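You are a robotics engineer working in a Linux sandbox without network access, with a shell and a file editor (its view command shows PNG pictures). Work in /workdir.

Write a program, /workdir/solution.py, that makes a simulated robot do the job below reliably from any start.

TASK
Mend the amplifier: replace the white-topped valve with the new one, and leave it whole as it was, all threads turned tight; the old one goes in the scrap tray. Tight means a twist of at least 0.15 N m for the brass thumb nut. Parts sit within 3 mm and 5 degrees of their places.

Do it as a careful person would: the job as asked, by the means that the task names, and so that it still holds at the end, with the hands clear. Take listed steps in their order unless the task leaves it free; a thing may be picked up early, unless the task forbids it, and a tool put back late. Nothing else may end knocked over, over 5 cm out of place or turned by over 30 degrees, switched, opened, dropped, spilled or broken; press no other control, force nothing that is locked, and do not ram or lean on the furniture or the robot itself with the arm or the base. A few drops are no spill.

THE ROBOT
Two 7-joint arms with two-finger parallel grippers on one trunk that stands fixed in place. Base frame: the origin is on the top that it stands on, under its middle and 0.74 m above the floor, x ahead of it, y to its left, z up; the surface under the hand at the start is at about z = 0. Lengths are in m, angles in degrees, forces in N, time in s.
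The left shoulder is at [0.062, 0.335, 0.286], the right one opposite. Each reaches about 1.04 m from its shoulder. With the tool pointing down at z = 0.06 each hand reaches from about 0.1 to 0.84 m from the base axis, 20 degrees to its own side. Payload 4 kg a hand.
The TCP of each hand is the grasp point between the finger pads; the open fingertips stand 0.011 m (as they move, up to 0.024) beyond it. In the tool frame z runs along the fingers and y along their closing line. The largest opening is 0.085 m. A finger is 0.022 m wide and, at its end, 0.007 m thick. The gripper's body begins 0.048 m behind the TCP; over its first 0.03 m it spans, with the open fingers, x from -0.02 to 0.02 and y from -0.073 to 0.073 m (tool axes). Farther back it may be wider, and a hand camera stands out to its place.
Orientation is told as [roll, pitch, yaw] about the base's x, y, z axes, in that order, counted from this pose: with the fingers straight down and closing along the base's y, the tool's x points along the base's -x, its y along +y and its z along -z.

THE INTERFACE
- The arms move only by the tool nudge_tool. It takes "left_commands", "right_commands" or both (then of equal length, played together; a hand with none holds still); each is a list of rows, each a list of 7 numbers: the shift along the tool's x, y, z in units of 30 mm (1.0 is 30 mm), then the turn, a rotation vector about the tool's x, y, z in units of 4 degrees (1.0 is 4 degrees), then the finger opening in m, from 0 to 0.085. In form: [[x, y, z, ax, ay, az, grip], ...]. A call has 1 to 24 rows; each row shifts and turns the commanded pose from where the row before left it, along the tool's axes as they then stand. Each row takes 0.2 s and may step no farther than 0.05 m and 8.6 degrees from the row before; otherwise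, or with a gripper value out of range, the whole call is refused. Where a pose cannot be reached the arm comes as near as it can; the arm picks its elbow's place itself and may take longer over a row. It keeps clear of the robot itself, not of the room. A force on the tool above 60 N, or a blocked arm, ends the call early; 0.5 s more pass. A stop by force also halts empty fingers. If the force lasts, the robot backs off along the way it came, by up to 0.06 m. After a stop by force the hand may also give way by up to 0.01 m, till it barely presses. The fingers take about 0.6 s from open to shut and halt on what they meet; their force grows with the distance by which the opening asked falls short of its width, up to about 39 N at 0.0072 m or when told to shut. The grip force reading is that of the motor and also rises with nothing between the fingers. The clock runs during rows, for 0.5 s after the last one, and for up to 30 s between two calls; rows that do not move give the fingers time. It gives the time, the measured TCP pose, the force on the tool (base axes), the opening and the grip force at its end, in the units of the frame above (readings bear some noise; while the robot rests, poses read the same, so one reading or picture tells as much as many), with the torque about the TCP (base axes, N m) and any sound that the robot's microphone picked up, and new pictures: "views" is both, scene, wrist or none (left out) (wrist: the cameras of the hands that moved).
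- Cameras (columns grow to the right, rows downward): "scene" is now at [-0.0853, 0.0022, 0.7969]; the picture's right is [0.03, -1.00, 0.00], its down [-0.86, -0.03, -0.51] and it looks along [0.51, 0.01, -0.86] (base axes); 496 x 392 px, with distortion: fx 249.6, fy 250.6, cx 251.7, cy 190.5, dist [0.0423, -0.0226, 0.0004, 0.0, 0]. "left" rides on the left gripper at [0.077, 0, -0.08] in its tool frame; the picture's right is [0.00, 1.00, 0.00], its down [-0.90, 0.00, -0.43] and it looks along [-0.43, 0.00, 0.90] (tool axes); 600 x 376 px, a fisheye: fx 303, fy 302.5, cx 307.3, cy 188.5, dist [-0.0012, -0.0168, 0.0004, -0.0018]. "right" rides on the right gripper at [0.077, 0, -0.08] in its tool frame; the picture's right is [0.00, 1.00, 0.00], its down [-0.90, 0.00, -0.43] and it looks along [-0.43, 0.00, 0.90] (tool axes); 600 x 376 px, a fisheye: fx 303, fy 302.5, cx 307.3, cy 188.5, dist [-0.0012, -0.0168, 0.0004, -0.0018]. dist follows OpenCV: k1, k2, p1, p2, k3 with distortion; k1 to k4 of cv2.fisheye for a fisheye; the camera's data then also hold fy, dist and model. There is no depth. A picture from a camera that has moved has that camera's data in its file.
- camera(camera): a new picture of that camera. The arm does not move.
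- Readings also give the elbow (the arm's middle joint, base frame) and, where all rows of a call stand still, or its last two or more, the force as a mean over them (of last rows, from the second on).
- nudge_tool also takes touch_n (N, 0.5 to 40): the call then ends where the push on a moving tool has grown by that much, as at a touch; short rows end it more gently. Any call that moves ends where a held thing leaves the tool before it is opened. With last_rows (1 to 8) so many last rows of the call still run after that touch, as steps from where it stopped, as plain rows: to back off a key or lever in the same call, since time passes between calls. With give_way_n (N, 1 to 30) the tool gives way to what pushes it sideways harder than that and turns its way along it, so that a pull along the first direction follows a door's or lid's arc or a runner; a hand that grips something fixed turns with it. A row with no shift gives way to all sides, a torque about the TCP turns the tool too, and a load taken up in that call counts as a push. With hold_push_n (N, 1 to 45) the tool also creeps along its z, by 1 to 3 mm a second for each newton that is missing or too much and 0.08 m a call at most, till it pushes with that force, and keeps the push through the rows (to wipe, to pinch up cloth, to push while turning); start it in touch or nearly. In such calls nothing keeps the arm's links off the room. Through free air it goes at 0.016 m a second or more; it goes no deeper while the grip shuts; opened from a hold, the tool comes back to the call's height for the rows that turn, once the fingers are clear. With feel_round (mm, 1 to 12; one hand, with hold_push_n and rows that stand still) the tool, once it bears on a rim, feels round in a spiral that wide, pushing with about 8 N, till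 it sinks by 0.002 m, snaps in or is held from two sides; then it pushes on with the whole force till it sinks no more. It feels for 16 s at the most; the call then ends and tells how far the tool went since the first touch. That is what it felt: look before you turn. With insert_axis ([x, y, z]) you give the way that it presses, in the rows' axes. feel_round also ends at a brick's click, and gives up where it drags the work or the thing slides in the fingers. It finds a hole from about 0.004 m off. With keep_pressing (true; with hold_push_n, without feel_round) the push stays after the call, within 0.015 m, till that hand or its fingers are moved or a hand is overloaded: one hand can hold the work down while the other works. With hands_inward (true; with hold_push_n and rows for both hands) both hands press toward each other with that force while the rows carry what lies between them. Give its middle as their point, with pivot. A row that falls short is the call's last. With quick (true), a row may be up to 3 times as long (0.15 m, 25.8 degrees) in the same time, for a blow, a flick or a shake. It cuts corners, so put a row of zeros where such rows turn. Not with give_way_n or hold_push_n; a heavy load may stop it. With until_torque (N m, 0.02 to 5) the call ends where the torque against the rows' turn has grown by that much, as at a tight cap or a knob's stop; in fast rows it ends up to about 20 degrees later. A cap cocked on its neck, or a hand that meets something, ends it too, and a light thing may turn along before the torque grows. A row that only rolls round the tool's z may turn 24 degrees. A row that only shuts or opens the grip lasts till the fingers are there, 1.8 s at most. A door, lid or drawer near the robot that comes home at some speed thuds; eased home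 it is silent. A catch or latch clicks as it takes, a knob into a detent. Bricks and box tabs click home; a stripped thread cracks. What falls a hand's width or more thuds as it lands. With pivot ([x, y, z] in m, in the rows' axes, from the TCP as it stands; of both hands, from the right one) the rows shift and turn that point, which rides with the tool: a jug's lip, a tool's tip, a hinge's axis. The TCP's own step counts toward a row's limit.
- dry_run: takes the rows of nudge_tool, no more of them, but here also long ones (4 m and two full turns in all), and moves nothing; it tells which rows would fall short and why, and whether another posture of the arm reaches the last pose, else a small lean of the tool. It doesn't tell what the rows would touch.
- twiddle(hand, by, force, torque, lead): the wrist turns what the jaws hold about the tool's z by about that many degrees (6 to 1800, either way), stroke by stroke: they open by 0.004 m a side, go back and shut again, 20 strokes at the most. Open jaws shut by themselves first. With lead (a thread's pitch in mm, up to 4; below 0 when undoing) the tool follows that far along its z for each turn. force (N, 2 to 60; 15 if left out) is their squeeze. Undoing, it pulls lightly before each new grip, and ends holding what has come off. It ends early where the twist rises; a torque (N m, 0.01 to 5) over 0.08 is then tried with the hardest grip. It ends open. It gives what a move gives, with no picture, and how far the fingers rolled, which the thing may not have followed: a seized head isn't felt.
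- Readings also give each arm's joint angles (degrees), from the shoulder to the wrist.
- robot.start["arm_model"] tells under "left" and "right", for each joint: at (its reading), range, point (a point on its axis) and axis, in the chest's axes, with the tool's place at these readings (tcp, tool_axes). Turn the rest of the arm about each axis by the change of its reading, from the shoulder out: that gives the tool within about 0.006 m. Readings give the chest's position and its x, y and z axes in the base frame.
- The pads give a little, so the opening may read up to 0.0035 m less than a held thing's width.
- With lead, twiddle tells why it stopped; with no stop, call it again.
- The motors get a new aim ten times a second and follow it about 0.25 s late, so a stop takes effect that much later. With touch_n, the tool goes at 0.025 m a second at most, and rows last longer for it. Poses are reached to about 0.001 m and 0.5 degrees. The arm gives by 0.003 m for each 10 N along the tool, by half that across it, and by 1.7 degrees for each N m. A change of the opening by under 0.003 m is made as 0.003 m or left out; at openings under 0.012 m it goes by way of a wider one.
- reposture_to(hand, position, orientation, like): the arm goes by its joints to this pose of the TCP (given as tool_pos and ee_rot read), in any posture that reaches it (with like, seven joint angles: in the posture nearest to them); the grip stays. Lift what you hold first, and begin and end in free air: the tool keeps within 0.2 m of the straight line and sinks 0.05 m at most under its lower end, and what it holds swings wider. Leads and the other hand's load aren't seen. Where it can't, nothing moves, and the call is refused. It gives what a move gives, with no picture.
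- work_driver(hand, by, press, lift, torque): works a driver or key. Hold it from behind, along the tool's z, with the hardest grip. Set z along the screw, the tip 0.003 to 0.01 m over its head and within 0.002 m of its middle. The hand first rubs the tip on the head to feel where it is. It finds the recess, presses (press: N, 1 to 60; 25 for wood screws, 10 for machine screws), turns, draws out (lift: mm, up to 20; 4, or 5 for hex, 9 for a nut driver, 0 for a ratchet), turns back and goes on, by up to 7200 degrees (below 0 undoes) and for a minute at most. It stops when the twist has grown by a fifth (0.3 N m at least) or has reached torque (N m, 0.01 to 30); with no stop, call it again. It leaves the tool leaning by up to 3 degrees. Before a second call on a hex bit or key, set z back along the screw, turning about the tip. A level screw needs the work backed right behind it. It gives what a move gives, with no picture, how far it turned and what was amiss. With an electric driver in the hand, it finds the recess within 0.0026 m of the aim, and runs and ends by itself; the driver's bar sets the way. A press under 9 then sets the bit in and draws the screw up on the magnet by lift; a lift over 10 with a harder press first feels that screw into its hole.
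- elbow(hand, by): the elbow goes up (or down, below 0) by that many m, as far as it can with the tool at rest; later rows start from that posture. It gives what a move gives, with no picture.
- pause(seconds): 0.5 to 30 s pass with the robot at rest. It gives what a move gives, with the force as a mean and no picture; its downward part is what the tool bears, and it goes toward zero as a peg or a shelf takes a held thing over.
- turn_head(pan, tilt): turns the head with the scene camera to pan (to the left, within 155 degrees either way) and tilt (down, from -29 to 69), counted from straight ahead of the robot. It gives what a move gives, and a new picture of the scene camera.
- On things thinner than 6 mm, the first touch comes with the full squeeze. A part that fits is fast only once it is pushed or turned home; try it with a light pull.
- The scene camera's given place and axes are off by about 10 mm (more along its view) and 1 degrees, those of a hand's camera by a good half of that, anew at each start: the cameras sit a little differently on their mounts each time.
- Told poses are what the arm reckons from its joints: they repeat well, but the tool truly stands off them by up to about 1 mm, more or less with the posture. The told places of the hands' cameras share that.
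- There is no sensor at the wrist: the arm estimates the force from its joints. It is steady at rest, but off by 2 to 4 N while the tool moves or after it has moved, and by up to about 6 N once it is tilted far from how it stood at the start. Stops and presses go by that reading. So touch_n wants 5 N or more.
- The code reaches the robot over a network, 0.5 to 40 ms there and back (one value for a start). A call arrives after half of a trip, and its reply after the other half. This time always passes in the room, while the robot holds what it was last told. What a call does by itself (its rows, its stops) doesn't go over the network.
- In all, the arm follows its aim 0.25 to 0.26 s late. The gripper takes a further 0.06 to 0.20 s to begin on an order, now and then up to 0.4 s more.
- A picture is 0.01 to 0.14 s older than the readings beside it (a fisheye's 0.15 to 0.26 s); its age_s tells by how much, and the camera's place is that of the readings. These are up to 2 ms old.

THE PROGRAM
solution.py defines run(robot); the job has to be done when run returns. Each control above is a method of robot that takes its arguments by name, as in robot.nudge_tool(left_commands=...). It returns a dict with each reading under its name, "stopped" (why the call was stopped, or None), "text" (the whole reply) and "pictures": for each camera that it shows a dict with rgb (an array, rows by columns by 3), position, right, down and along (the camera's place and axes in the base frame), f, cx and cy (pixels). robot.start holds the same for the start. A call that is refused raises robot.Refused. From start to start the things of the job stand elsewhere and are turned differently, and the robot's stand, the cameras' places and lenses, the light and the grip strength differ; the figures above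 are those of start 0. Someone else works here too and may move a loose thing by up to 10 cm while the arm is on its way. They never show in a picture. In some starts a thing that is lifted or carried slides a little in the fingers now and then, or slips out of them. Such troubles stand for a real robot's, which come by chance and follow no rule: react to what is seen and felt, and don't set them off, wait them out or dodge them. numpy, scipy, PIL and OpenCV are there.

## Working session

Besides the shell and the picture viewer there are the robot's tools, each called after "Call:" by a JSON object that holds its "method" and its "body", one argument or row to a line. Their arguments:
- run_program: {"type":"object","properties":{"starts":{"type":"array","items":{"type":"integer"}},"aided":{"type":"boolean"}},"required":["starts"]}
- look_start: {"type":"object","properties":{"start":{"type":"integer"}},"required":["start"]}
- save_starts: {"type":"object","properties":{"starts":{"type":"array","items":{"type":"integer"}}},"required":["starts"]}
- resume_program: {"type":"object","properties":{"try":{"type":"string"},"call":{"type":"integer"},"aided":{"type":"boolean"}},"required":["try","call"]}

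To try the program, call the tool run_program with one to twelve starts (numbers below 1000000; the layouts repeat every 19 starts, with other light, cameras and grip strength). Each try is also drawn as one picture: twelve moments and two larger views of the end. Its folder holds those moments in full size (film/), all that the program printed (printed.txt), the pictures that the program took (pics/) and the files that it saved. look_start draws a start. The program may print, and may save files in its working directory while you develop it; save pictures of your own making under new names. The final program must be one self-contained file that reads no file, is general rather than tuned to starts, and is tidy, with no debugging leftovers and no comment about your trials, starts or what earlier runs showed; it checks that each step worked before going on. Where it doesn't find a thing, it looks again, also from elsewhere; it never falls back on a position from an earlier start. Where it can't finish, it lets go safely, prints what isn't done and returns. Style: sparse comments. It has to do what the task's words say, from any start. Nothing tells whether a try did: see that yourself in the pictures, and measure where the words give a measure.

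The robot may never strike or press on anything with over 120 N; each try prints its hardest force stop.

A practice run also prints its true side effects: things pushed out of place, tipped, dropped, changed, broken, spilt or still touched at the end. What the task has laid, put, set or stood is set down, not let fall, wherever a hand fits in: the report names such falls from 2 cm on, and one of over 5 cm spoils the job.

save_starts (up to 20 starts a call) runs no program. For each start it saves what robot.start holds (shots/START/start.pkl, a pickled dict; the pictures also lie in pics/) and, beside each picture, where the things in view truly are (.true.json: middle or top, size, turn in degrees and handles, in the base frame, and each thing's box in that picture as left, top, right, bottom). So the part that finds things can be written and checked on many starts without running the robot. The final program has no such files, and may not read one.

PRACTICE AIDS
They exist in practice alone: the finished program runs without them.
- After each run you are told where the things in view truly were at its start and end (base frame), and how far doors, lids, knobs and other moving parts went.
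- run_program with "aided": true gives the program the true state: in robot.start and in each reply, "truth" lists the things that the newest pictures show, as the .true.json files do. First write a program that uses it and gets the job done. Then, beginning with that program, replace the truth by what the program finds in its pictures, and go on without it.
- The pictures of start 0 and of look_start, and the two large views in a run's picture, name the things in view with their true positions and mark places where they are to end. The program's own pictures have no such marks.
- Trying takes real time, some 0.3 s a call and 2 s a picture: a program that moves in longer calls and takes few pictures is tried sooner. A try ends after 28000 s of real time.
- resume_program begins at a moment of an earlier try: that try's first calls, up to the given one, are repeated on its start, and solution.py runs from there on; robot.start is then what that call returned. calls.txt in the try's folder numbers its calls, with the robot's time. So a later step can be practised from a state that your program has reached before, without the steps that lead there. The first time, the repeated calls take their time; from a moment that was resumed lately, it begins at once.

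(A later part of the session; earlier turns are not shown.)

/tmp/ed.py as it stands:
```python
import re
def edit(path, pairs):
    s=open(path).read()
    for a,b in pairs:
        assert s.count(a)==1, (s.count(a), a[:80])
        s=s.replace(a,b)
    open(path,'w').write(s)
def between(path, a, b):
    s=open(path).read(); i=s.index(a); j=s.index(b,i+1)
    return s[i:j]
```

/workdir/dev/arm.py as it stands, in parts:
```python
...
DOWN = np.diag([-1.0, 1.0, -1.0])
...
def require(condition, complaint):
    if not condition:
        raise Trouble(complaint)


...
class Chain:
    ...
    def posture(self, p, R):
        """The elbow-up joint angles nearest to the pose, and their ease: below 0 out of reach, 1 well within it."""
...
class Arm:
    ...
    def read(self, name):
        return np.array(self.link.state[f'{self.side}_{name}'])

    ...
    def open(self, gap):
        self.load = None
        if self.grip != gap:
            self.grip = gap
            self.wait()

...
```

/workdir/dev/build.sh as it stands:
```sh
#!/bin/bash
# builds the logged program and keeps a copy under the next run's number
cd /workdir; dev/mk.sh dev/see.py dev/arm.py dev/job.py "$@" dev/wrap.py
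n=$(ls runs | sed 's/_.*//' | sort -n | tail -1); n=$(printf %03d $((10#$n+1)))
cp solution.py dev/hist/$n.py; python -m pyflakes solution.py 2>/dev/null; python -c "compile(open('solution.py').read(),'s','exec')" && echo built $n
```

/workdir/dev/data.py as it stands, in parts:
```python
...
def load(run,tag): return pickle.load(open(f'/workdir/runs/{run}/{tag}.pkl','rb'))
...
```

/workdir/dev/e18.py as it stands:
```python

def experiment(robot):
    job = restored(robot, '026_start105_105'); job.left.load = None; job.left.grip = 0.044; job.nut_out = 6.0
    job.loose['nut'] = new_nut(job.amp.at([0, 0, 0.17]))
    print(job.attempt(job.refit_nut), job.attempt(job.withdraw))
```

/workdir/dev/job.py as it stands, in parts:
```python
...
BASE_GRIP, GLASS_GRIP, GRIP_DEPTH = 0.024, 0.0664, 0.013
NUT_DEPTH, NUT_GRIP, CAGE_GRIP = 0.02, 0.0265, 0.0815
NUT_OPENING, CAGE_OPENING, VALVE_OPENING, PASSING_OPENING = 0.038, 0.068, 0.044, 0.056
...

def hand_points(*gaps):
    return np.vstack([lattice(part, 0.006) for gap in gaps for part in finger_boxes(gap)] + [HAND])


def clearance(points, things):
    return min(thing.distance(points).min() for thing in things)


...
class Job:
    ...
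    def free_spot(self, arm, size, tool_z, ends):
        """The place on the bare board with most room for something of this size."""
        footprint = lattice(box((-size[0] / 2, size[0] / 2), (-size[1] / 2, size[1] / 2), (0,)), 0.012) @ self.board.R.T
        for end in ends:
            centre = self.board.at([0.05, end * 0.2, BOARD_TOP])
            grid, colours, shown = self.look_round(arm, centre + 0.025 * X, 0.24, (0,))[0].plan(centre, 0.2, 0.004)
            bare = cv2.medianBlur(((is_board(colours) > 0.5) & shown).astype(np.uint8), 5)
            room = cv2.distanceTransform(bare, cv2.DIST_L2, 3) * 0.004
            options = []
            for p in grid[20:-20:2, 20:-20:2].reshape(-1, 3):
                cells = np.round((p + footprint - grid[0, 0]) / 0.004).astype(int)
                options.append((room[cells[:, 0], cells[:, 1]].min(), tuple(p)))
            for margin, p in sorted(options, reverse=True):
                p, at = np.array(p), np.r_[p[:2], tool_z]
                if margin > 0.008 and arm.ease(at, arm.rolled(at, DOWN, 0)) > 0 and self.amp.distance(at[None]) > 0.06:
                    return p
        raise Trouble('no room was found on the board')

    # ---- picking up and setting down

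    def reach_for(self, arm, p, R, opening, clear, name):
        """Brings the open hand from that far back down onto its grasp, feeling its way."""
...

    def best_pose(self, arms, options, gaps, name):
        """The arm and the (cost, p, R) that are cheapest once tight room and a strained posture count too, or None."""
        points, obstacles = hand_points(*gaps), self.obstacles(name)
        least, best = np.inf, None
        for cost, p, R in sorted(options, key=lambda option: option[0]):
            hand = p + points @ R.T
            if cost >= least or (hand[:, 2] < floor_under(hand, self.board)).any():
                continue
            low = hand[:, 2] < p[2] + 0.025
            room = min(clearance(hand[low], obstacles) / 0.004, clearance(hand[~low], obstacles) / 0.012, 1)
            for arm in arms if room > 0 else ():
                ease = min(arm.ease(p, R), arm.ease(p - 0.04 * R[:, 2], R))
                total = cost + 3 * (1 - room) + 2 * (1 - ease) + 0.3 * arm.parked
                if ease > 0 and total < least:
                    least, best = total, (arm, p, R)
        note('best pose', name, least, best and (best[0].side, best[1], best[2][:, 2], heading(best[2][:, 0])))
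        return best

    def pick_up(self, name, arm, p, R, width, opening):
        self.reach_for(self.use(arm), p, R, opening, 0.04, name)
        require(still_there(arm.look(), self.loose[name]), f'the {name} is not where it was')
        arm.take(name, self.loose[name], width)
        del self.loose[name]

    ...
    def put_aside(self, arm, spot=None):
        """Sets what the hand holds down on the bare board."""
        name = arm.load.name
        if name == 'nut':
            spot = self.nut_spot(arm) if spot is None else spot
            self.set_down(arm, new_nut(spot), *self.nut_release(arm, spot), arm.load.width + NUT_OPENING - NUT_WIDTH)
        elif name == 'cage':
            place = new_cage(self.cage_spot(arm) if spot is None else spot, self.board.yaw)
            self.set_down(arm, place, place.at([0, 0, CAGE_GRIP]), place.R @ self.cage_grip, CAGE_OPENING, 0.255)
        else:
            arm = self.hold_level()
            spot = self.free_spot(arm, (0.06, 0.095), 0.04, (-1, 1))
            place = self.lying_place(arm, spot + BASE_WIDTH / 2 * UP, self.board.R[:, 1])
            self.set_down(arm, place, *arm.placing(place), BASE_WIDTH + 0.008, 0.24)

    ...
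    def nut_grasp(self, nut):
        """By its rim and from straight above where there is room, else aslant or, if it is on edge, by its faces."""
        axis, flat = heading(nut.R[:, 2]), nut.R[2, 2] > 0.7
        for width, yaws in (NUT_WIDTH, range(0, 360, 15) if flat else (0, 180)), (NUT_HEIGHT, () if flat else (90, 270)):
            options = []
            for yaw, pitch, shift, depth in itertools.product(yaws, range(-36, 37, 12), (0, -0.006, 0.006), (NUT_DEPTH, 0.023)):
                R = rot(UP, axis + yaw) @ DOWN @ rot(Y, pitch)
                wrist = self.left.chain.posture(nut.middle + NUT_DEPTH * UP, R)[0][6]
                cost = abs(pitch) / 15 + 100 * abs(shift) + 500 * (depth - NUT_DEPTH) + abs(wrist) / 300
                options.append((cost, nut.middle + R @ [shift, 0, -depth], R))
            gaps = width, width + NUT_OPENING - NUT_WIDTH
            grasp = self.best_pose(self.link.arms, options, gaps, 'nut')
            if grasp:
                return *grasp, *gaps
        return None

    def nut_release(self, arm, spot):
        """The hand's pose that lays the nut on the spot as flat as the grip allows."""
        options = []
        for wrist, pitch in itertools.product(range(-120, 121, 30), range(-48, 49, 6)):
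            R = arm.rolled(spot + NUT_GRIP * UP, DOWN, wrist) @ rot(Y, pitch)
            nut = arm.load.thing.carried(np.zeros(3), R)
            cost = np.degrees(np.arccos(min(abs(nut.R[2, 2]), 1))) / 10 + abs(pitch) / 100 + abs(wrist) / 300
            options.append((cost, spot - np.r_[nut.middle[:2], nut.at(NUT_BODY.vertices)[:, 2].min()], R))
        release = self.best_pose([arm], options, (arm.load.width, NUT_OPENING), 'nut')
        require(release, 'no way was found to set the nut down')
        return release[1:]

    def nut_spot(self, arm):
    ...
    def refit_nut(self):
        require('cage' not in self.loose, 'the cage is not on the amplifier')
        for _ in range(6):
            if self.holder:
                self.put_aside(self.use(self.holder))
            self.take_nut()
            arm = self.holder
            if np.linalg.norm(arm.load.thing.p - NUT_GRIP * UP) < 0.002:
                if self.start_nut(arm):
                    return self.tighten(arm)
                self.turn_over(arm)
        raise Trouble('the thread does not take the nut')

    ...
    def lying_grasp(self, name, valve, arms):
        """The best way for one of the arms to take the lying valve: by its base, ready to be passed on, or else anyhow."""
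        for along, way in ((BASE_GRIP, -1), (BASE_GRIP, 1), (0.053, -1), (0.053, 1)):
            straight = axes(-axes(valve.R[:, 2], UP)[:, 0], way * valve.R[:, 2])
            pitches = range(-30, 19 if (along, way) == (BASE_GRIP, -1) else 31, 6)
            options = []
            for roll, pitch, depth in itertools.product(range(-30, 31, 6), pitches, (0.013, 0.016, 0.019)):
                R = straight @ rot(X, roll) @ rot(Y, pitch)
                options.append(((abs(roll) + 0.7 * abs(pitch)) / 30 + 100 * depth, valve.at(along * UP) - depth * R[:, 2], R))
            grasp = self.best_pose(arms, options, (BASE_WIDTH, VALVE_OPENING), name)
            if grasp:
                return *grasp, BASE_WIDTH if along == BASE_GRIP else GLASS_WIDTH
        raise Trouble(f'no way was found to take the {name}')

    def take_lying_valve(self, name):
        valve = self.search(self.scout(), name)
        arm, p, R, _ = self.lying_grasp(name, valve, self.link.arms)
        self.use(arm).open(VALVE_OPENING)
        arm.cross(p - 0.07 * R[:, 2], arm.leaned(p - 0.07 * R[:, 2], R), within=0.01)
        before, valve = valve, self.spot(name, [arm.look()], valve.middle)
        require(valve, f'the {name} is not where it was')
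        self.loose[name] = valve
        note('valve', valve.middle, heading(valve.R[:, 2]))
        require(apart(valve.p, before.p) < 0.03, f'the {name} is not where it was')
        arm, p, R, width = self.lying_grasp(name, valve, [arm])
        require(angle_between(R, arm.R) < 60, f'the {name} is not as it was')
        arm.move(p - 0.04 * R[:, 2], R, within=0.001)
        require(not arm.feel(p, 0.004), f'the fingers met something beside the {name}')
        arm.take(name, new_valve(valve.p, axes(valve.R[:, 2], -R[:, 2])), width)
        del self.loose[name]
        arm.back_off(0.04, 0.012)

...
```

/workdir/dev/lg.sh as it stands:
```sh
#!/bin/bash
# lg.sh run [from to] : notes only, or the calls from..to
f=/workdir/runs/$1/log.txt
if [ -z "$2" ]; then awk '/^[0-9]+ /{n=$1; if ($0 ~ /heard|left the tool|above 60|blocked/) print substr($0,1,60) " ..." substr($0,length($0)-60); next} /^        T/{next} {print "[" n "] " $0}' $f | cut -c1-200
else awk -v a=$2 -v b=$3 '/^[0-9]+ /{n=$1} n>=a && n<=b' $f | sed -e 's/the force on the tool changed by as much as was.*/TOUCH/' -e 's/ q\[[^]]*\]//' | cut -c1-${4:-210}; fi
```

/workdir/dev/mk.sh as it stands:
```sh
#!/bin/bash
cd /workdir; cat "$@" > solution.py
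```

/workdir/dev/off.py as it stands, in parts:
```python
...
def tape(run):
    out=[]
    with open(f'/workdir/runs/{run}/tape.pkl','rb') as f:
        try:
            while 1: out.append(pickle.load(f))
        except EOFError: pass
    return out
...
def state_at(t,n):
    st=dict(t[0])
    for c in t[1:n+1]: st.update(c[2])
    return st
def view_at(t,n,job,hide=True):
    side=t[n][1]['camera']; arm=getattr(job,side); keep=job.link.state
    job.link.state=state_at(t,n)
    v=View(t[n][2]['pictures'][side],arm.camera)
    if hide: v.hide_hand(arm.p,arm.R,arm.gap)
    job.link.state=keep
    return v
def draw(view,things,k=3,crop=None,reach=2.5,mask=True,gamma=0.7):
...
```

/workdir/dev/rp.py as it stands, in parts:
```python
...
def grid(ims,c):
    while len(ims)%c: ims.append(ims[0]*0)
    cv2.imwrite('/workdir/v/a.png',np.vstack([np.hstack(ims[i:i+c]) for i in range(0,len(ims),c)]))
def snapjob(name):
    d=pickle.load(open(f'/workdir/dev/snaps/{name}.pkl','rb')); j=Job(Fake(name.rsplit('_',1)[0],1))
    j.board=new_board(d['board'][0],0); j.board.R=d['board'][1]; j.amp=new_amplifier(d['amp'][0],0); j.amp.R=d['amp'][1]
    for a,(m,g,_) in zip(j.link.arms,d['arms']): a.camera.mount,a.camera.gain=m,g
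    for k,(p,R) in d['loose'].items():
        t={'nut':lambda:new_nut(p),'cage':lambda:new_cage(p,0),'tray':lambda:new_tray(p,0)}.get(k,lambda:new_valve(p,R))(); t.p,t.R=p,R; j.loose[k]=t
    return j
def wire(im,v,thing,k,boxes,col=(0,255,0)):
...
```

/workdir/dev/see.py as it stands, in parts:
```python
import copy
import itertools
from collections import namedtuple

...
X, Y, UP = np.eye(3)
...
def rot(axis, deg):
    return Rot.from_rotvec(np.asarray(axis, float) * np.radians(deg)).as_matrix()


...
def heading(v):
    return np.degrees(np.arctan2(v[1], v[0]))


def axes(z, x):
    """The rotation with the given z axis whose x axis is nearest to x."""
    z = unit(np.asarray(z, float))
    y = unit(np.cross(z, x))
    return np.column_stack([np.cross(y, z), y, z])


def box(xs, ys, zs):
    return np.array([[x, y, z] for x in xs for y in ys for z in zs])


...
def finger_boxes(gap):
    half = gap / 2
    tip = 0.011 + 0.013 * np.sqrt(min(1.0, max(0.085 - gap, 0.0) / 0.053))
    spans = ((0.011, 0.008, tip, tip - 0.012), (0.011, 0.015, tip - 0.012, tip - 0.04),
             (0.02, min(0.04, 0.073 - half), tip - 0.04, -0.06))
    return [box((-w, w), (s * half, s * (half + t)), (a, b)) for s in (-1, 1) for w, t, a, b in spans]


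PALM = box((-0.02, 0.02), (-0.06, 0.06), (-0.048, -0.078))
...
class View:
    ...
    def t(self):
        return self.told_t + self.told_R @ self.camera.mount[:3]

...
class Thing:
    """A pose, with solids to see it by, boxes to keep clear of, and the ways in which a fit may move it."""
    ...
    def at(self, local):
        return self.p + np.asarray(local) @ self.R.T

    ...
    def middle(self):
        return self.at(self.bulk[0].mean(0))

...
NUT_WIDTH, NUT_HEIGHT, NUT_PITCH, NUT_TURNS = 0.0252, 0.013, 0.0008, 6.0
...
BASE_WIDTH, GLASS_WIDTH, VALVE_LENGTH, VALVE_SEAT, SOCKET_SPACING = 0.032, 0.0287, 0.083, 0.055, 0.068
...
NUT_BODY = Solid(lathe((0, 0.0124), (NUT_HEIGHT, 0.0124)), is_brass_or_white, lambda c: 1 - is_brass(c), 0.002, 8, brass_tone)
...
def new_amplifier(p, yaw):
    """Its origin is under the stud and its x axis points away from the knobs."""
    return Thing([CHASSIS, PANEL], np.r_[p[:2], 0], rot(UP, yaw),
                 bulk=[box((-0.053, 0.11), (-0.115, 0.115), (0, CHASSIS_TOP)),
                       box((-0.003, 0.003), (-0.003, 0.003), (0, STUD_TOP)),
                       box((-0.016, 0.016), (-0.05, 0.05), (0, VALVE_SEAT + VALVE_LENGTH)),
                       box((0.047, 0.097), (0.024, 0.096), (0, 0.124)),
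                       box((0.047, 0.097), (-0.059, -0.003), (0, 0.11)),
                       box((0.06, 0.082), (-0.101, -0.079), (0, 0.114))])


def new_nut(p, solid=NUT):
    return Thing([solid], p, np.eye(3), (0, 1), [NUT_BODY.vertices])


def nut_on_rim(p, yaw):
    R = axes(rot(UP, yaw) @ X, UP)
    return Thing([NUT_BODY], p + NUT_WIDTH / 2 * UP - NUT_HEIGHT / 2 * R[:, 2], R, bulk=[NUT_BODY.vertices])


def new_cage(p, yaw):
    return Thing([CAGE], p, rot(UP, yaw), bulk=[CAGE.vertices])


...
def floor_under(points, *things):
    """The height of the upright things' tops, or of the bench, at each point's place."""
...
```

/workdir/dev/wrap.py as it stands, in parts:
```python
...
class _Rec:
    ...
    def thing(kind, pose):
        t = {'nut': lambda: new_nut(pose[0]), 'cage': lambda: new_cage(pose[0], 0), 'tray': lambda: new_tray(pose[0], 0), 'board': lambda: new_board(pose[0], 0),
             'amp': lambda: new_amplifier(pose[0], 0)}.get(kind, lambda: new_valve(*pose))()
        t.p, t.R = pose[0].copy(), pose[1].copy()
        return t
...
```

```bash
cd /workdir; dev/lg.sh 050_start105 | grep 'found nut\|pose' | head -20; cat > /tmp/e6.py <<'EOF'
exec(open('/tmp/ed.py').read())
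J='/workdir/dev/job.py'
edit('/workdir/dev/see.py',[("import copy\n","import copy\nimport functools\n"),
("""                       box((-0.016, 0.016), (-0.05, 0.05), (0, VALVE_SEAT + VALVE_LENGTH)),
""","""                       box((-0.016, 0.016), (-0.05, 0.05), (0, VALVE_SEAT + 0.034)),
                       box((-0.0143, 0.0143), (-0.048, 0.048), (0, VALVE_SEAT + VALVE_LENGTH)),
""")])
edit(J,[
("def hand_points(","@functools.lru_cache(None)\ndef hand_points("),
(between(J,"    def best_pose(","    def pick_up("),'''    def best_pose(self, name, arms, options):
        """Of the (cost, p, R, width, opening), the cheapest once tight room and a strained posture count too, with its arm."""
        obstacles, least, best = self.obstacles(name), np.inf, None
        for cost, p, R, *gaps in sorted(options, key=lambda option: option[0]):
            if cost >= least:
                break
            hand = p + hand_points(*gaps) @ R.T
            if (hand[:, 2] < floor_under(hand, self.board)).any():
                continue
            low = hand[:, 2] < p[2] + 0.025
            room = min(clearance(hand[low], obstacles) / 0.004, clearance(hand[~low], obstacles) / 0.012, 1)
            for arm in arms if room > 0 else ():
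                ease = min(arm.ease(p, R), arm.ease(p - 0.04 * R[:, 2], R))
                total = cost + 5 * (1 - room) ** 2 + 2 * (1 - ease) + 0.3 * arm.parked
                if ease > 0 and total < least:
                    least, best = total, (arm, p, R, *gaps)
        note('best pose', name, least, best and (best[0].side, best[1], best[2][:, 2], heading(best[2][:, 0]), best[3]))
        return best

'''),
(between(J,"        axis, flat = heading(nut.R","    def nut_release("),'''        flat, options = nut.R[2, 2] > 0.7, []
        for yaw in range(0, 360, 15 if flat else 90):
            width, straight = NUT_HEIGHT if yaw % 180 and not flat else NUT_WIDTH, rot(UP, heading(nut.R[:, 2]) + yaw) @ DOWN
            base = 3 * (width == NUT_HEIGHT) + abs(self.left.chain.posture(nut.middle + NUT_DEPTH * UP, straight)[0][6]) / 300
            for pitch, shift, shy in itertools.product(range(-36, 37, 12), np.linspace(-0.006, 0.006, 7), (0, 0.003)):
                R = straight @ rot(Y, pitch)
                cost = base + abs(pitch) / 15 + 200 * abs(shift) + 400 * shy
                options.append((cost, nut.middle + R @ [shift, 0, -NUT_DEPTH - shy], R, width, width + NUT_OPENING - NUT_WIDTH))
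        return self.best_pose('nut', self.link.arms, options)

'''),
("""            options.append((cost, spot - np.r_[nut.middle[:2], nut.at(NUT_BODY.vertices)[:, 2].min()], R))
        release = self.best_pose([arm], options, (arm.load.width, NUT_OPENING), 'nut')
        require(release, 'no way was found to set the nut down')
        return release[1:]
""","""            options.append((cost, spot - np.r_[nut.middle[:2], nut.at(NUT_BODY.vertices)[:, 2].min()], R, NUT_OPENING))
        release = self.best_pose('nut', [arm], options)
        require(release, 'no way was found to set the nut down')
        return release[1:]
"""),
("*self.nut_release(arm, spot), arm.load.width + NUT_OPENING - NUT_WIDTH)","*self.nut_release(arm, spot))"),
(between(J,"        for along, way in ((BASE_GRIP, -1)","    def take_lying_valve("),'''        options = []
        for base, along, way in ((0, BASE_GRIP, -1), (4, BASE_GRIP, 1), (4.5, 0.053, -1), (4.5, 0.053, 1)):
            straight = axes(-axes(valve.R[:, 2], UP)[:, 0], way * valve.R[:, 2])
            width, pitches = BASE_WIDTH if along == BASE_GRIP else GLASS_WIDTH, range(-30, 31 if base else 19, 6)
            for roll, pitch, depth in itertools.product(range(-30, 31, 6), pitches, (0.013, 0.016, 0.019)):
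                R = straight @ rot(X, roll) @ rot(Y, pitch)
                cost = base + (abs(roll) + 0.7 * abs(pitch)) / 30 + 100 * (depth - GRIP_DEPTH)
                options.append((cost, valve.at(along * UP) - depth * R[:, 2], R, width, VALVE_OPENING))
        grasp = self.best_pose(name, arms, options)
        require(grasp, f'no way was found to take the {name}')
        return grasp[:4]

'''),
("np.linalg.norm(arm.load.thing.p - NUT_GRIP * UP) < 0.002","np.linalg.norm(arm.load.thing.p - NUT_GRIP * UP) < 0.0015"),
])
EOF
python /tmp/e6.py; cat > dev/t27.py <<'EOF'
exec(open('/workdir/dev/rp.py').read())
import time
note=print
j=snapjob('026_start105_105')
for cage in (0,1):
    if cage: j.loose['cage']=new_cage(np.array([0.378,0.239,0.009]),0)
    for p,yaw in (((0.3022,-0.005,0.065),2),((0.304,-0.004,0.065),1),((0.304,0.05,0.065),1),((0.327,-0.1,0.009),100),((0.3,-0.088,0.009),0),((0.234,0.04,0.065),None),((0.302,-0.046,0.065),None),((0.278,-0.035,0.065),None),((0.3,-0.088,0.009),None),((0.205,0.04,0.009),None),((0.2,-0.4,0.0),None),((0.287,0.04,0.145),None)):
        t0=time.time(); print(cage,p,yaw,end=' ')
        j.nut_grasp(new_nut(np.array(p)) if yaw is None else nut_on_rim(np.array(p),yaw)); print('   ',round(time.time()-t0,1))
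EOF
python dev/t27.py | grep -v '^   ' ; python dev/t27.py | grep '^   ' | tr '\n' ' '
```

```text
[12] found nut [ 0.3016 -0.0067  0.0776] 0.0 -1.8505365422991829 [0.2711 0.0403 0.1765 0.    ]
[12] best pose nut inf None
[12] best pose nut inf None
[53] found nut [ 0.3056 -0.0048  0.0715] 0.0 0.0 [ 0.3016 -0.0067  0.0776  0.    ]
[53] best pose nut inf None
[53] best pose nut inf None
[69] found nut [ 0.3048 -0.0039  0.0776] 0.0 2.8130063673546806 [ 0.3056 -0.0048  0.0715  0.    ]
[69] best pose nut inf None
[69] best pose nut inf None
[85] found nut [ 0.3048 -0.0044  0.0776] 0.0 2.572792125431615 [ 0.3048 -0.0039  0.0776  0.    ]
[85] best pose nut inf None
[85] best pose nut inf None
[101] found nut [ 0.3047 -0.0043  0.0776] 0.0 1.2288163356118136 [ 0.3048 -0.0044  0.0776  0.    ]
[101] best pose nut inf None
[101] best pose nut inf None
[117] found nut [ 0.3056 -0.0044  0.0715] 0.0 0.0 [ 0.3047 -0.0043  0.0776  0.    ]
[117] best pose nut inf None
[117] best pose nut inf None
[133] found nut [ 0.3049 -0.0039  0.0776] 0.0 2.3178534922078313 [ 0.3056 -0.0044  0.0715  0.    ]
[133] best pose nut inf None
0 (0.3022, -0.005, 0.065) 2 best pose nut inf None
0 (0.304, -0.004, 0.065) 1 best pose nut inf None
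0 (0.304, 0.05, 0.065) 1 best pose nut inf None
0 (0.327, -0.1, 0.009) 100 best pose nut 1.6719218458332632 ('left', array([ 0.3284, -0.108 ,  0.0399]), array([-0.0706,  0.4006, -0.9135]), np.float64(-80.00000000000001), 0.0252)
0 (0.3, -0.088, 0.009) 0 best pose nut 5.195366875133379 ('left', array([ 0.3   , -0.098 ,  0.0391]), array([ 0.    ,  0.4067, -0.9135]), np.float64(-90.00000000000001), 0.013)
0 (0.234, 0.04, 0.065) None best pose nut 4.383522818927814 ('left', array([0.2253, 0.04  , 0.0932]), array([ 0.2079, -0.    , -0.9781]), np.float64(-7.016709298534876e-15), 0.0252)
0 (0.302, -0.046, 0.065) None best pose nut inf None
0 (0.278, -0.035, 0.065) None best pose nut inf None
0 (0.3, -0.088, 0.009) None best pose nut 3.298693995116765 ('left', array([ 0.3   , -0.0992,  0.0357]), array([ 0.    ,  0.4067, -0.9135]), np.float64(-90.00000000000001), 0.0252)
0 (0.205, 0.04, 0.009) None best pose nut 3.9795595711628193 ('right', array([0.1943, 0.04  , 0.0367]), array([ 0.2079,  0.    , -0.9781]), np.float64(180.0), 0.0252)
0 (0.2, -0.4, 0.0) None best pose nut 0.8138880597977638 ('left', array([ 0.1989, -0.396 ,  0.0261]), array([ 0.0538, -0.2008, -0.9781]), np.float64(-75.0), 0.0252)
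0 (0.287, 0.04, 0.145) None best pose nut 0.7777483095664348 ('left', array([0.287 , 0.04  , 0.1715]), array([ 0.,  0., -1.]), np.float64(-29.999999999999996), 0.0252)
1 (0.3022, -0.005, 0.065) 2 best pose nut inf None
1 (0.304, -0.004, 0.065) 1 best pose nut 7.465914058433931 ('left', array([ 0.3049, -0.004 ,  0.1009]), array([-0.2079, -0.0036, -0.9781]), np.float64(1.000000000000007), 0.0252)
1 (0.304, 0.05, 0.065) 1 best pose nut inf None
1 (0.327, -0.1, 0.009) 100 best pose nut 1.6719218458332632 ('left', array([ 0.3284, -0.108 ,  0.0399]), array([-0.0706,  0.4006, -0.9135]), np.float64(-80.00000000000001), 0.0252)
1 (0.3, -0.088, 0.009) 0 best pose nut 5.195366875133379 ('left', array([ 0.3   , -0.098 ,  0.0391]), array([ 0.    ,  0.4067, -0.9135]), np.float64(-90.00000000000001), 0.013)
1 (0.234, 0.04, 0.065) None best pose nut 2.145172060354711 ('left', array([0.23  , 0.04  , 0.0915]), array([ 0.,  0., -1.]), np.float64(180.0), 0.0252)
1 (0.302, -0.046, 0.065) None best pose nut 5.969913667394482 ('left', array([ 0.2981, -0.045 ,  0.0945]), array([ 0.,  0., -1.]), np.float64(-15.000000000000014), 0.0252)
1 (0.278, -0.035, 0.065) None best pose nut 5.429955046171051 ('left', array([ 0.279 , -0.0367,  0.0945]), array([ 0.,  0., -1.]), np.float64(-60.00000000000002), 0.0252)
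1 (0.3, -0.088, 0.009) None best pose nut 3.298693995116765 ('left', array([ 0.3   , -0.0992,  0.0357]), array([ 0.    ,  0.4067, -0.9135]), np.float64(-90.00000000000001), 0.0252)
1 (0.205, 0.04, 0.009) None best pose nut 3.9795595711628193 ('right', array([0.1943, 0.04  , 0.0367]), array([ 0.2079,  0.    , -0.9781]), np.float64(180.0), 0.0252)
1 (0.2, -0.4, 0.0) None best pose nut 0.8138880597977638 ('left', array([ 0.1989, -0.396 ,  0.0261]), array([ 0.0538, -0.2008, -0.9781]), np.float64(-75.0), 0.0252)
1 (0.287, 0.04, 0.145) None best pose nut 0.12462096809575343 ('left', array([0.287 , 0.04  , 0.1715]), array([ 0.,  0., -1.]), np.float64(-15.000000000000014), 0.0252)
    1.7     1.7     1.7     0.1     1.1     8.6     9.6     9.6     3.7     4.9     0.4     0.3     1.6     1.6     1.7     0.1     1.0     2.4     9.4     9.0     3.3     4.5     0.3     0.1 
```

```bash
cd /workdir; cat > /tmp/e7.py <<'EOF'
exec(open('/tmp/ed.py').read())
edit('/workdir/dev/see.py',[
("""    spans = ((0.011, 0.008, tip, tip - 0.012), (0.011, 0.015, tip - 0.012, tip - 0.04),
             (0.02, min(0.04, 0.073 - half), tip - 0.04, -0.06))
""","""    spans = ((0.011, 0.008, tip, tip - 0.012), (0.011, 0.015, tip - 0.012, tip - 0.04), (0.02, 0.014, tip - 0.04, -0.06),
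             (0.014, 0.031, tip - 0.04, tip - 0.06), (0.014, min(0.042, 0.073 - half), tip - 0.06, -0.06))
""")])
EOF
python /tmp/e7.py; cat > dev/t28.py <<'EOF'
exec(open('/workdir/dev/rp.py').read())
j=snapjob('026_start105_105'); t=tape('026_start105'); ims=[]
pics=[i for i,x in enumerate(t) if i and x[0]=='camera']
log=open('/workdir/runs/026_start105/log.txt').read().split('\n')
ins=[i for i in pics if any(l.startswith(f'{i} ') and 'inspect' in l for l in log)]
for n in ins[:3]+[pics[20]]:
    v=view_at(t,n,j); im=draw(v,[],k=2,mask=False,gamma=0.5); j.link.state=state_at(t,n)
    for a in j.link.arms:
        if not a.parked: wire(im,v,Thing([],a.p,a.R),2,finger_boxes(a.gap)+[PALM],(0,255,0) if a.side==t[n][1]['camera'] else (0,0,255))
    ims.append(cv2.resize(im,None,fx=0.75,fy=0.75,interpolation=cv2.INTER_AREA))
grid(ims,2)
EOF
python dev/t28.py
```

```text
(no output)
```

View /workdir/v/a.png

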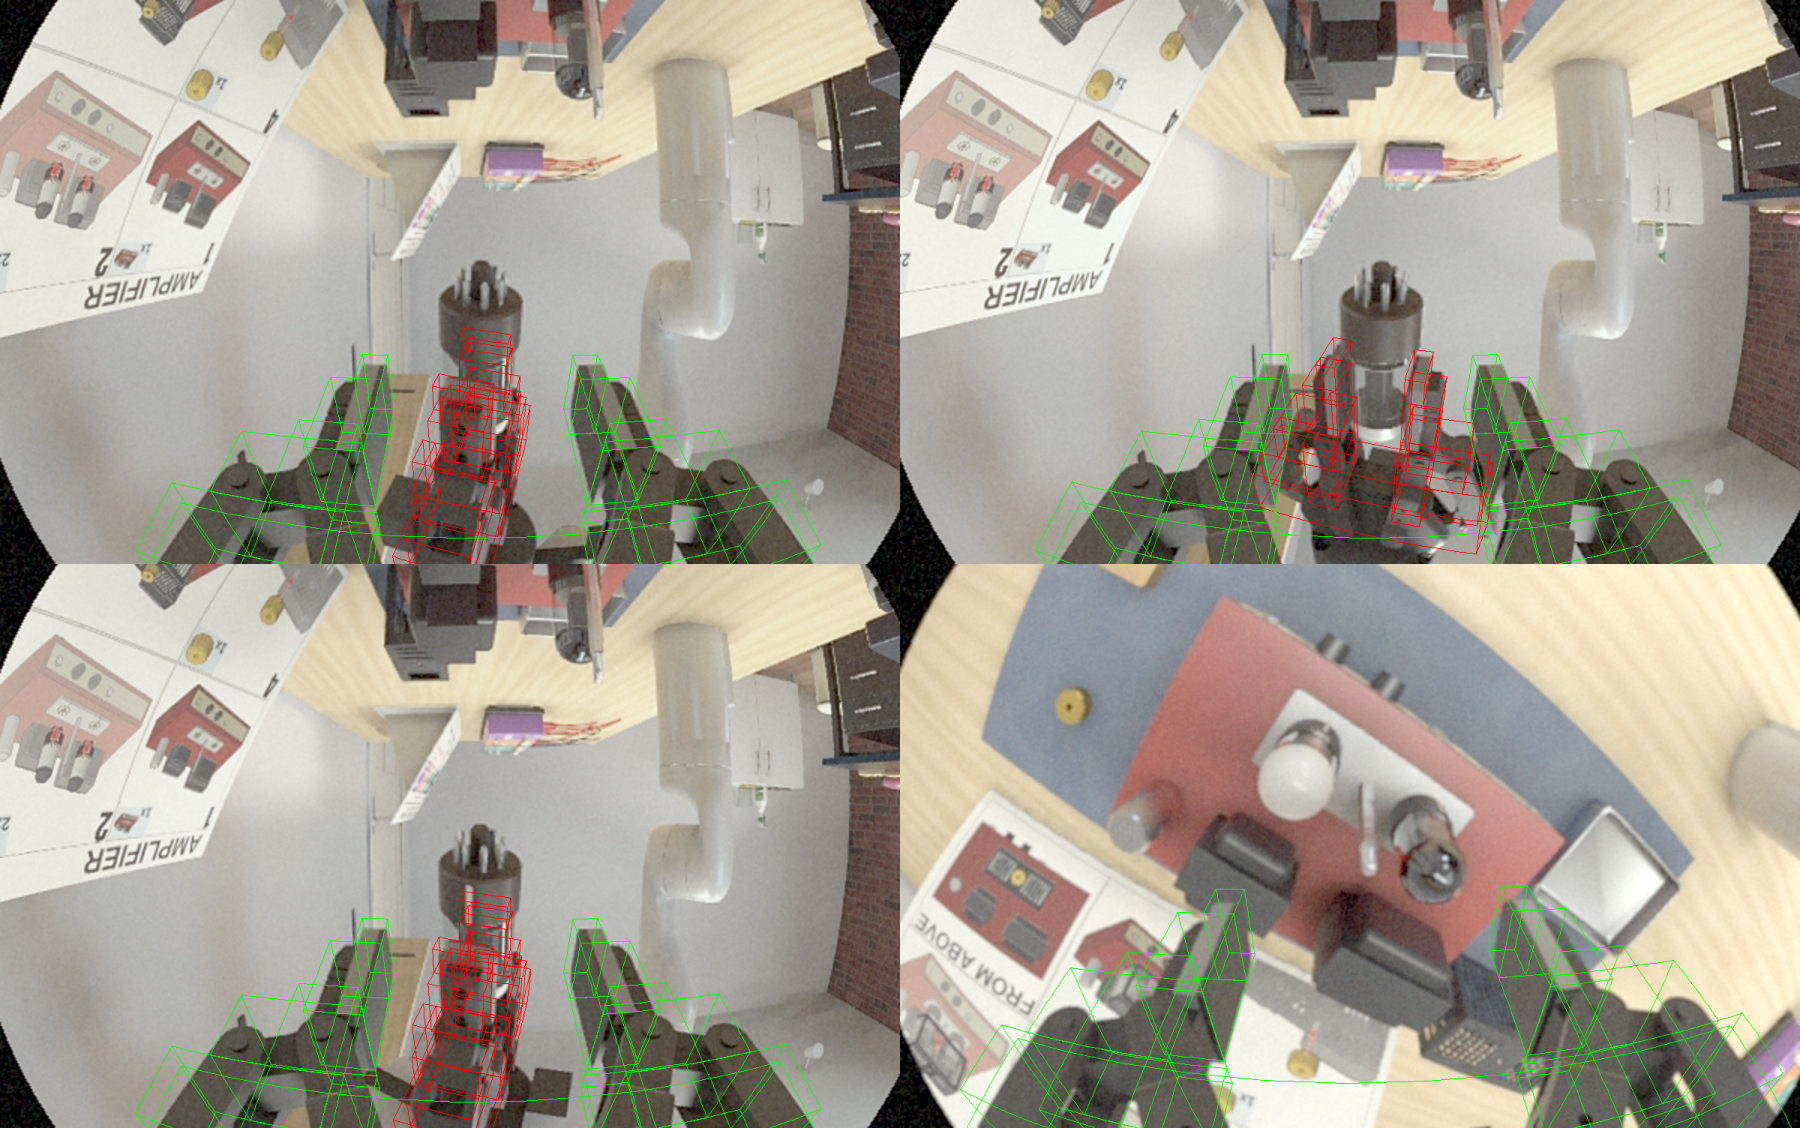

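```bash
cd /workdir; python dev/t27.py | grep -v '^   ' | cut -c1-150; dev/build.sh dev/e18.py
```

```text
0 (0.3022, -0.005, 0.065) 2 best pose nut inf None
0 (0.304, -0.004, 0.065) 1 best pose nut inf None
0 (0.304, 0.05, 0.065) 1 best pose nut inf None
0 (0.327, -0.1, 0.009) 100 best pose nut 1.1345815657759024 ('left', array([ 0.3277, -0.1041,  0.0412]), array([-0.0361,  0.2048, -0.9781]), np.float6
0 (0.3, -0.088, 0.009) 0 best pose nut 5.195366875133379 ('left', array([ 0.3   , -0.098 ,  0.0391]), array([ 0.    ,  0.4067, -0.9135]), np.float64(-
0 (0.234, 0.04, 0.065) None best pose nut 4.3688590197875925 ('left', array([0.2253, 0.04  , 0.0932]), array([ 0.2079, -0.    , -0.9781]), np.float64(
0 (0.302, -0.046, 0.065) None best pose nut inf None
0 (0.278, -0.035, 0.065) None best pose nut 3.3743764622227737 ('left', array([ 0.278 , -0.0398,  0.094 ]), array([ 0.    ,  0.2079, -0.9781]), np.flo
0 (0.3, -0.088, 0.009) None best pose nut 3.298693995116765 ('left', array([ 0.3   , -0.0992,  0.0357]), array([ 0.    ,  0.4067, -0.9135]), np.float6
0 (0.205, 0.04, 0.009) None best pose nut 3.9717766941434096 ('right', array([0.1943, 0.04  , 0.0367]), array([ 0.2079,  0.    , -0.9781]), np.float64
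0 (0.2, -0.4, 0.0) None best pose nut 0.8138880597977638 ('left', array([ 0.1989, -0.396 ,  0.0261]), array([ 0.0538, -0.2008, -0.9781]), np.float64(-
0 (0.287, 0.04, 0.145) None best pose nut 0.7777483095664348 ('left', array([0.287 , 0.04  , 0.1715]), array([ 0.,  0., -1.]), np.float64(-29.99999999
1 (0.3022, -0.005, 0.065) 2 best pose nut inf None
1 (0.304, -0.004, 0.065) 1 best pose nut 7.465914058433931 ('left', array([ 0.3049, -0.004 ,  0.1009]), array([-0.2079, -0.0036, -0.9781]), np.float64
1 (0.304, 0.05, 0.065) 1 best pose nut inf None
1 (0.327, -0.1, 0.009) 100 best pose nut 1.1345815657759024 ('left', array([ 0.3277, -0.1041,  0.0412]), array([-0.0361,  0.2048, -0.9781]), np.float6
1 (0.3, -0.088, 0.009) 0 best pose nut 5.195366875133379 ('left', array([ 0.3   , -0.098 ,  0.0391]), array([ 0.    ,  0.4067, -0.9135]), np.float64(-
1 (0.234, 0.04, 0.065) None best pose nut 2.138385423791428 ('left', array([0.23  , 0.04  , 0.0915]), array([ 0.,  0., -1.]), np.float64(180.0), 0.025
1 (0.302, -0.046, 0.065) None best pose nut 4.532497164337947 ('left', array([ 0.302 , -0.046 ,  0.0945]), array([ 0.,  0., -1.]), np.float64(-7.01670
1 (0.278, -0.035, 0.065) None best pose nut 1.63237964981259 ('left', array([ 0.278 , -0.035 ,  0.0915]), array([ 0.,  0., -1.]), np.float64(-90.00000
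1 (0.3, -0.088, 0.009) None best pose nut 3.298693995116765 ('left', array([ 0.3   , -0.0992,  0.0357]), array([ 0.    ,  0.4067, -0.9135]), np.float6
1 (0.205, 0.04, 0.009) None best pose nut 3.9717766941434096 ('right', array([0.1943, 0.04  , 0.0367]), array([ 0.2079,  0.    , -0.9781]), np.float64
1 (0.2, -0.4, 0.0) None best pose nut 0.8138880597977638 ('left', array([ 0.1989, -0.396 ,  0.0261]), array([ 0.0538, -0.2008, -0.9781]), np.float64(-
1 (0.287, 0.04, 0.145) None best pose nut 0.12462096809575343 ('left', array([0.287 , 0.04  , 0.1715]), array([ 0.,  0., -1.]), np.float64(-15.0000000
built 051
```

Call:
{"method": "resume_program", "body": {
  "try": "046_start105",
  "call": 124,
  "aided": true
}}

```text
start 105: the program ran to its end; ended at 756 s after 203 calls; force stops 0; side effects: none; picture: runs/051_start105/film.png
truly, at the start (base frame, m): black valve cage middle [0.271, 0.04, 0.105], turned -90.0 degrees; valve middle [0.271, 0.074, 0.097], turned -90.0 degrees; valve middle [0.173, -0.228, 0.024], turned 177.0 degrees; brass thumb nut middle [0.271, 0.04, 0.152], turned -90.0 degrees; white-topped valve middle [0.271, 0.006, 0.097], turned -90.0 degrees; scrap tray top [0.235, 0.245, 0.013], turned -90.0 degrees; valve amplifier middle [0.299, 0.04, 0.084], turned -90.0 degrees; amplifier leaflet middle [0.549, -0.001, 0.133], turned -87.0 degrees; scrap tray middle [0.235, 0.245, 0.021], turned -90.0 degrees; blue parts board middle [0.295, 0.04, 0.013], turned -90.0 degrees
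truly, at the end (base frame, m): black valve cage middle [0.271, 0.041, 0.105], turned -90.0 degrees; valve middle [0.271, 0.074, 0.097], turned -90.0 degrees; valve middle [0.173, -0.228, 0.024], turned 178.0 degrees; brass thumb nut middle [0.271, 0.04, 0.151], turned -164.0 degrees; white-topped valve middle [0.271, 0.006, 0.097], turned -90.0 degrees; scrap tray top [0.235, 0.245, 0.013], turned -90.0 degrees; valve amplifier middle [0.299, 0.04, 0.084], turned -90.0 degrees; blue parts board middle [0.295, 0.04, 0.013], turned -90.0 degrees; amplifier leaflet middle [0.549, -0.001, 0.133], turned -87.0 degrees; scrap tray middle [0.235, 0.245, 0.021], turned -90.0 degrees
remove_nut: the fingers met something beside the nut
refit_cage: the fingers met something beside the cage
True True
```

```bash
cd /workdir; dev/lg.sh 051_start105 1 203 170 | grep -v 'look.picture' | grep  'T brass\|T black\|TROUBLE\|pose\|found\|pick_up\|set_down\|heard' | awk '!/T brass/ || ++k%1==0' | head -110 | cut -c1-165
```

```text
found nut [ 0.3016 -0.0068  0.0776] 0.0 -0.3388929236003817 [0.2711 0.0403 0.1765 0.    ]
best pose nut inf None
        T black valve cage [272,40,105] -90.0 0
        T brass thumb nut [304,-4,77] 89.0 90
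        T black valve cage [272,40,126] -90.0 0
        T black valve cage [272,41,216] -90.0 0
30 314.4 set_down.touch_down.cross.travel L6  [378.7,239.4,253.8] [0.1,-0.1,90.1] F[-0.4,-1.3,-2.5] g49.9 
        T black valve cage [379,239,214] -90.0 0
31 315.6 set_down.touch_down.cross.travel L3  [378.9,239.0,134.5] [0.1,-0.1,90.2] F[-0.4,-1.1,-1.6] g49.9 
        T black valve cage [379,239,95] -90.0 0
32 317.7 put_aside.set_down.touch_down.feel L8 {'touch_n': 7} [378.9,239.0,95.3] [0.1,-0.1,90.2] F[0.9,-0.3,0.1] g49.9 
        T black valve cage [379,239,56] -90.0 0
33 319.8 put_aside.set_down.touch_down.feel L15 {'touch_n': 7} [379.3,239.3,88.9] [0.1,-0.1,90.2] F[0.3,-0.6,0.4] g49.9 stopped in row 8 (left hand): TOUCH
        T black valve cage [379,239,49] -90.0 0
34 321.1 put_aside.set_down.touch_down.feel L9 {'touch_n': 7} [379.1,239.4,88.9] [0.1,-0.1,90.2] F[0.3,-0.3,0.8] g49.9 stopped in row 4 (left hand): TOUCH
35 322.7 put_aside.set_down.open.wait L1  [379.2,239.4,88.9] [0.1,-0.1,90.2] F[0.3,-0.7,0.7] g68.5 
36 324.1 put_aside.set_down.back_off.move L4  [378.7,239.7,149.3] [0.0,-0.1,90.1] F[0.3,-1.1,-2.6] g68.5 
found nut [ 0.3045 -0.0043  0.0776] 0.0 -1.5747206003471381 [ 0.3016 -0.0068  0.0776  0.    ]
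best pose nut 5.021880905409679 ('left', array([ 0.3065, -0.0044,  0.0976]), array([ 0.,  0., -1.]), np.float64(-1.5747206003471488), 0.0252)
53 351.8 pick_up.reach_for.open.wait L1  [299.3,-5.9,209.9] [-0.3,0.0,35.1] F[-0.9,-1.7,-0.8] g38.4 
54 356.1 pick_up.reach_for.cross.travel L19  [305.1,-3.6,210.3] [0.2,-0.1,178.0] F[-0.4,-0.6,-0.9] g38.4 
55 357.1 pick_up.reach_for.cross.travel L2  [304.9,-3.3,138.0] [0.2,-0.1,177.8] F[0.9,-1.4,0.5] g38.4 
57 359.2 take_nut.pick_up.reach_for.feel L8 {'touch_n': 7} [306.3,-4.5,125.4] [-0.2,0.3,178.7] F[0.1,-0.2,2.2] g38.4 stopped in row 4 (left hand): TOUCH
58 360.3 take_nut.pick_up.reach_for.feel L6 {'touch_n': 7} [306.4,-4.7,125.4] [-0.2,0.4,178.7] F[-0.4,-0.7,1.6] g38.4 stopped in row 3 (left hand): TOUCH
TROUBLE the fingers met something beside the nut
found nut [ 0.3044 -0.0042  0.0776] 0.0 0.719086889114324 [ 0.3045 -0.0043  0.0776  0.    ]
best pose nut 6.511544037354302 ('left', array([ 0.3053, -0.0042,  0.1009]), array([-0.2079, -0.0026, -0.9781]), np.float64(0.7190868891143143), 0.0252)
77 390.0 pick_up.reach_for.open.wait L1  [304.6,-4.2,210.0] [0.1,-0.2,-144.3] F[1.0,-1.5,-0.5] g38.4 
78 391.6 pick_up.reach_for.cross.travel L5  [313.6,-4.1,209.5] [0.1,-12.2,-179.1] F[2.4,-0.2,0.1] g38.4 
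79 392.6 pick_up.reach_for.cross.travel L2  [313.1,-3.6,140.0] [0.1,-12.3,-179.1] F[0.8,-1.0,0.5] g38.4 
80 394.9 take_nut.pick_up.reach_for.feel L9 {'touch_n': 7} [304.9,-4.1,100.9] [0.1,-12.2,-179.1] F[1.4,0.0,1.7] g38.4 
83 396.9 pick_up.take.shut.wait L1  [305.1,-4.2,101.4] [0.1,-12.2,-179.1] F[1.5,-0.1,2.0] g25.3 
        T brass thumb nut [304,-4,77] 91.0 90
best pose nut 4.3434083969660975 ('left', array([ 0.3255, -0.1527,  0.0332]), array([ 0.7431,  0.0054, -0.6691]), np.float64(0.4132144174586201), 0.038)
        T brass thumb nut [304,-4,187] 91.0 90
85 401.2 set_down.touch_down.cross.travel L10  [325.5,-153.3,210.5] [0.5,48.0,-179.0] F[-1.8,-1.1,-0.9] g25.0 
        T brass thumb nut [346,-153,198] 91.0 30
86 402.5 set_down.touch_down.cross.travel L4  [325.9,-152.4,77.4] [0.5,47.8,-179.3] F[-1.4,-2.2,-0.7] g25.0 
        T brass thumb nut [346,-152,65] 91.0 30
87 404.6 put_aside.set_down.touch_down.feel L8 {'touch_n': 7} [325.4,-152.6,39.6] [0.4,47.8,-179.4] F[-1.2,-2.1,0.2] g25.0 
        T brass thumb nut [346,-153,27] 91.0 30
88 406.8 put_aside.set_down.touch_down.feel L14 {'touch_n': 7} [325.4,-152.9,33.5] [0.6,48.2,-179.1] F[-1.1,-1.8,0.3] g25.0 stopped in row 8 (left hand): TOUCH
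        T brass thumb nut [346,-153,21] 91.0 29
89 408.2 put_aside.set_down.touch_down.feel L11 {'touch_n': 7} [325.4,-153.0,33.5] [-0.1,48.1,-179.6] F[-0.7,-2.0,0.3] g25.0 stopped in row 4 (left hand): TOUCH
        T brass thumb nut [346,-153,21] 91.0 30
90 409.1 put_aside.set_down.open.wait L1  [325.3,-152.9,33.3] [-0.2,48.1,-179.6] F[-0.7,-1.9,-0.6] g38.1 
        T brass thumb nut [341,-153,16] 91.0 0
91 410.6 put_aside.set_down.back_off.move L5  [280.7,-152.7,73.4] [0.0,48.0,-179.6] F[0.2,-3.2,-2.0] g38.1 
found cage [0.3797 0.2398 0.049 ] -0.05432812675416516 0.0 [ 0.3791  0.2394  0.049  -0.0449]
105 434.0 pick_up.reach_for.open.wait L1  [380.1,240.1,208.5] [-0.1,-0.2,-106.7] F[-0.9,-0.5,-1.2] g67.8 
106 438.7 pick_up.reach_for.cross.travel L21  [380.3,240.0,208.7] [0.2,-0.1,89.7] F[-1.5,-0.8,-1.0] g67.8 
107 439.6 pick_up.reach_for.cross.travel L2  [379.6,239.6,129.4] [0.3,-0.1,89.9] F[0.3,-1.3,-0.9] g67.8 
        T black valve cage [363,241,49] -90.0 0
        T black valve cage [327,245,49] -89.0 0
109 442.2 take_cage.pick_up.reach_for.feel L8 {'touch_n': 7} [379.6,239.4,106.0] [0.1,0.2,89.9] F[0.6,-0.1,1.4] g68.5 stopped in row 7 (left hand): TOUCH
110 443.3 take_cage.pick_up.reach_for.feel L4 {'touch_n': 7} [379.7,239.3,106.0] [0.1,0.2,89.9] F[1.3,-1.3,1.4] g68.5 stopped in row 3 (left hand): TOUCH
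TROUBLE the fingers met something beside the cage
found cage [0.3255 0.2442 0.049 ] -0.8174033848526701 0.0 [ 0.3791  0.2394  0.049  -0.0449]
125 467.4 pick_up.reach_for.cross.travel L3  [324.1,244.2,209.5] [-0.5,-0.1,89.0] F[0.6,-1.1,-0.8] g67.8 
126 468.3 pick_up.reach_for.cross.travel L2  [324.7,244.5,129.3] [-0.2,-0.2,89.0] F[0.3,-1.0,0.8] g67.8 
128 471.1 take_cage.pick_up.reach_for.feel L8 {'touch_n': 7} [325.0,244.1,90.5] [0.3,0.4,89.5] F[0.2,-2.1,0.3] g67.8 
131 473.8 pick_up.take.shut.wait L1  [325.3,244.1,91.0] [0.0,0.2,89.4] F[1.2,-2.0,-1.1] g49.9 
        T black valve cage [325,246,49] -91.0 0
        T black valve cage [326,246,69] -91.0 0
        T black valve cage [326,246,160] -91.0 0
        T black valve cage [326,246,213] -91.0 0
        T black valve cage [274,42,216] -90.0 0
        T black valve cage [272,41,215] -90.0 1
        T black valve cage [272,42,214] -90.0 1
        T black valve cage [272,41,129] -90.0 1
        T black valve cage [272,42,130] -90.0 0
        T black valve cage [272,41,105] -90.0 0
        T black valve cage [271,41,105] -90.0 0
found nut [ 0.3411 -0.1532  0.0155] 0.0 0.0 [ 0.3457 -0.1529  0.0155  0.    ]
best pose nut 9.396832490375256e-05 ('left', array([ 0.3411, -0.1532,  0.0355]), array([ 0.,  0., -1.]), np.float64(-60.00000000000002), 0.0252)
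157 516.9 pick_up.reach_for.open.wait L1  [345.4,-151.9,209.3] [0.1,0.2,30.2] F[-0.6,-0.4,-2.0] g38.4 
158 519.9 pick_up.reach_for.cross.travel L12  [339.6,-152.2,209.4] [-0.1,-0.2,119.7] F[0.3,-0.8,-1.1] g38.4 
159 521.2 pick_up.reach_for.cross.travel L4  [340.7,-152.2,75.0] [-0.1,-0.2,119.8] F[0.2,-0.4,-0.8] g38.4 
161 524.2 take_nut.pick_up.reach_for.feel L9 {'touch_n': 7} [340.7,-152.9,35.9] [-0.1,-0.2,120.3] F[0.1,-0.9,0.0] g38.4 
164 526.4 pick_up.take.shut.wait L1  [340.8,-152.9,36.0] [-0.1,-0.1,120.3] F[0.6,-1.1,0.2] g25.0 
        T brass thumb nut [340,-152,225] 90.0 0
        T brass thumb nut [271,41,226] -174.0 0
        T brass thumb nut [271,40,225] -174.0 0
        T brass thumb nut [271,40,225] 6.0 0
        T brass thumb nut [271,41,196] -170.0 0
        T brass thumb nut [271,41,190] -132.0 0
        T brass thumb nut [271,41,173] -132.0 0
        T brass thumb nut [272,41,175] -132.0 0
        T brass thumb nut [272,41,174] -132.0 0
        T brass thumb nut [271,40,156] -132.0 0
        T black valve cage [272,41,105] -90.0 0
        T brass thumb nut [271,40,156] -36.0 0
        T brass thumb nut [271,40,155] 145.0 0
        T brass thumb nut [271,40,153] -34.0 0
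        T brass thumb nut [271,40,152] 148.0 0
        T black valve cage [271,41,105] -90.0 0
        T brass thumb nut [271,40,151] -152.0 0
        T brass thumb nut [271,40,151] -156.0 0
        T brass thumb nut [271,40,151] -164.0 0
```

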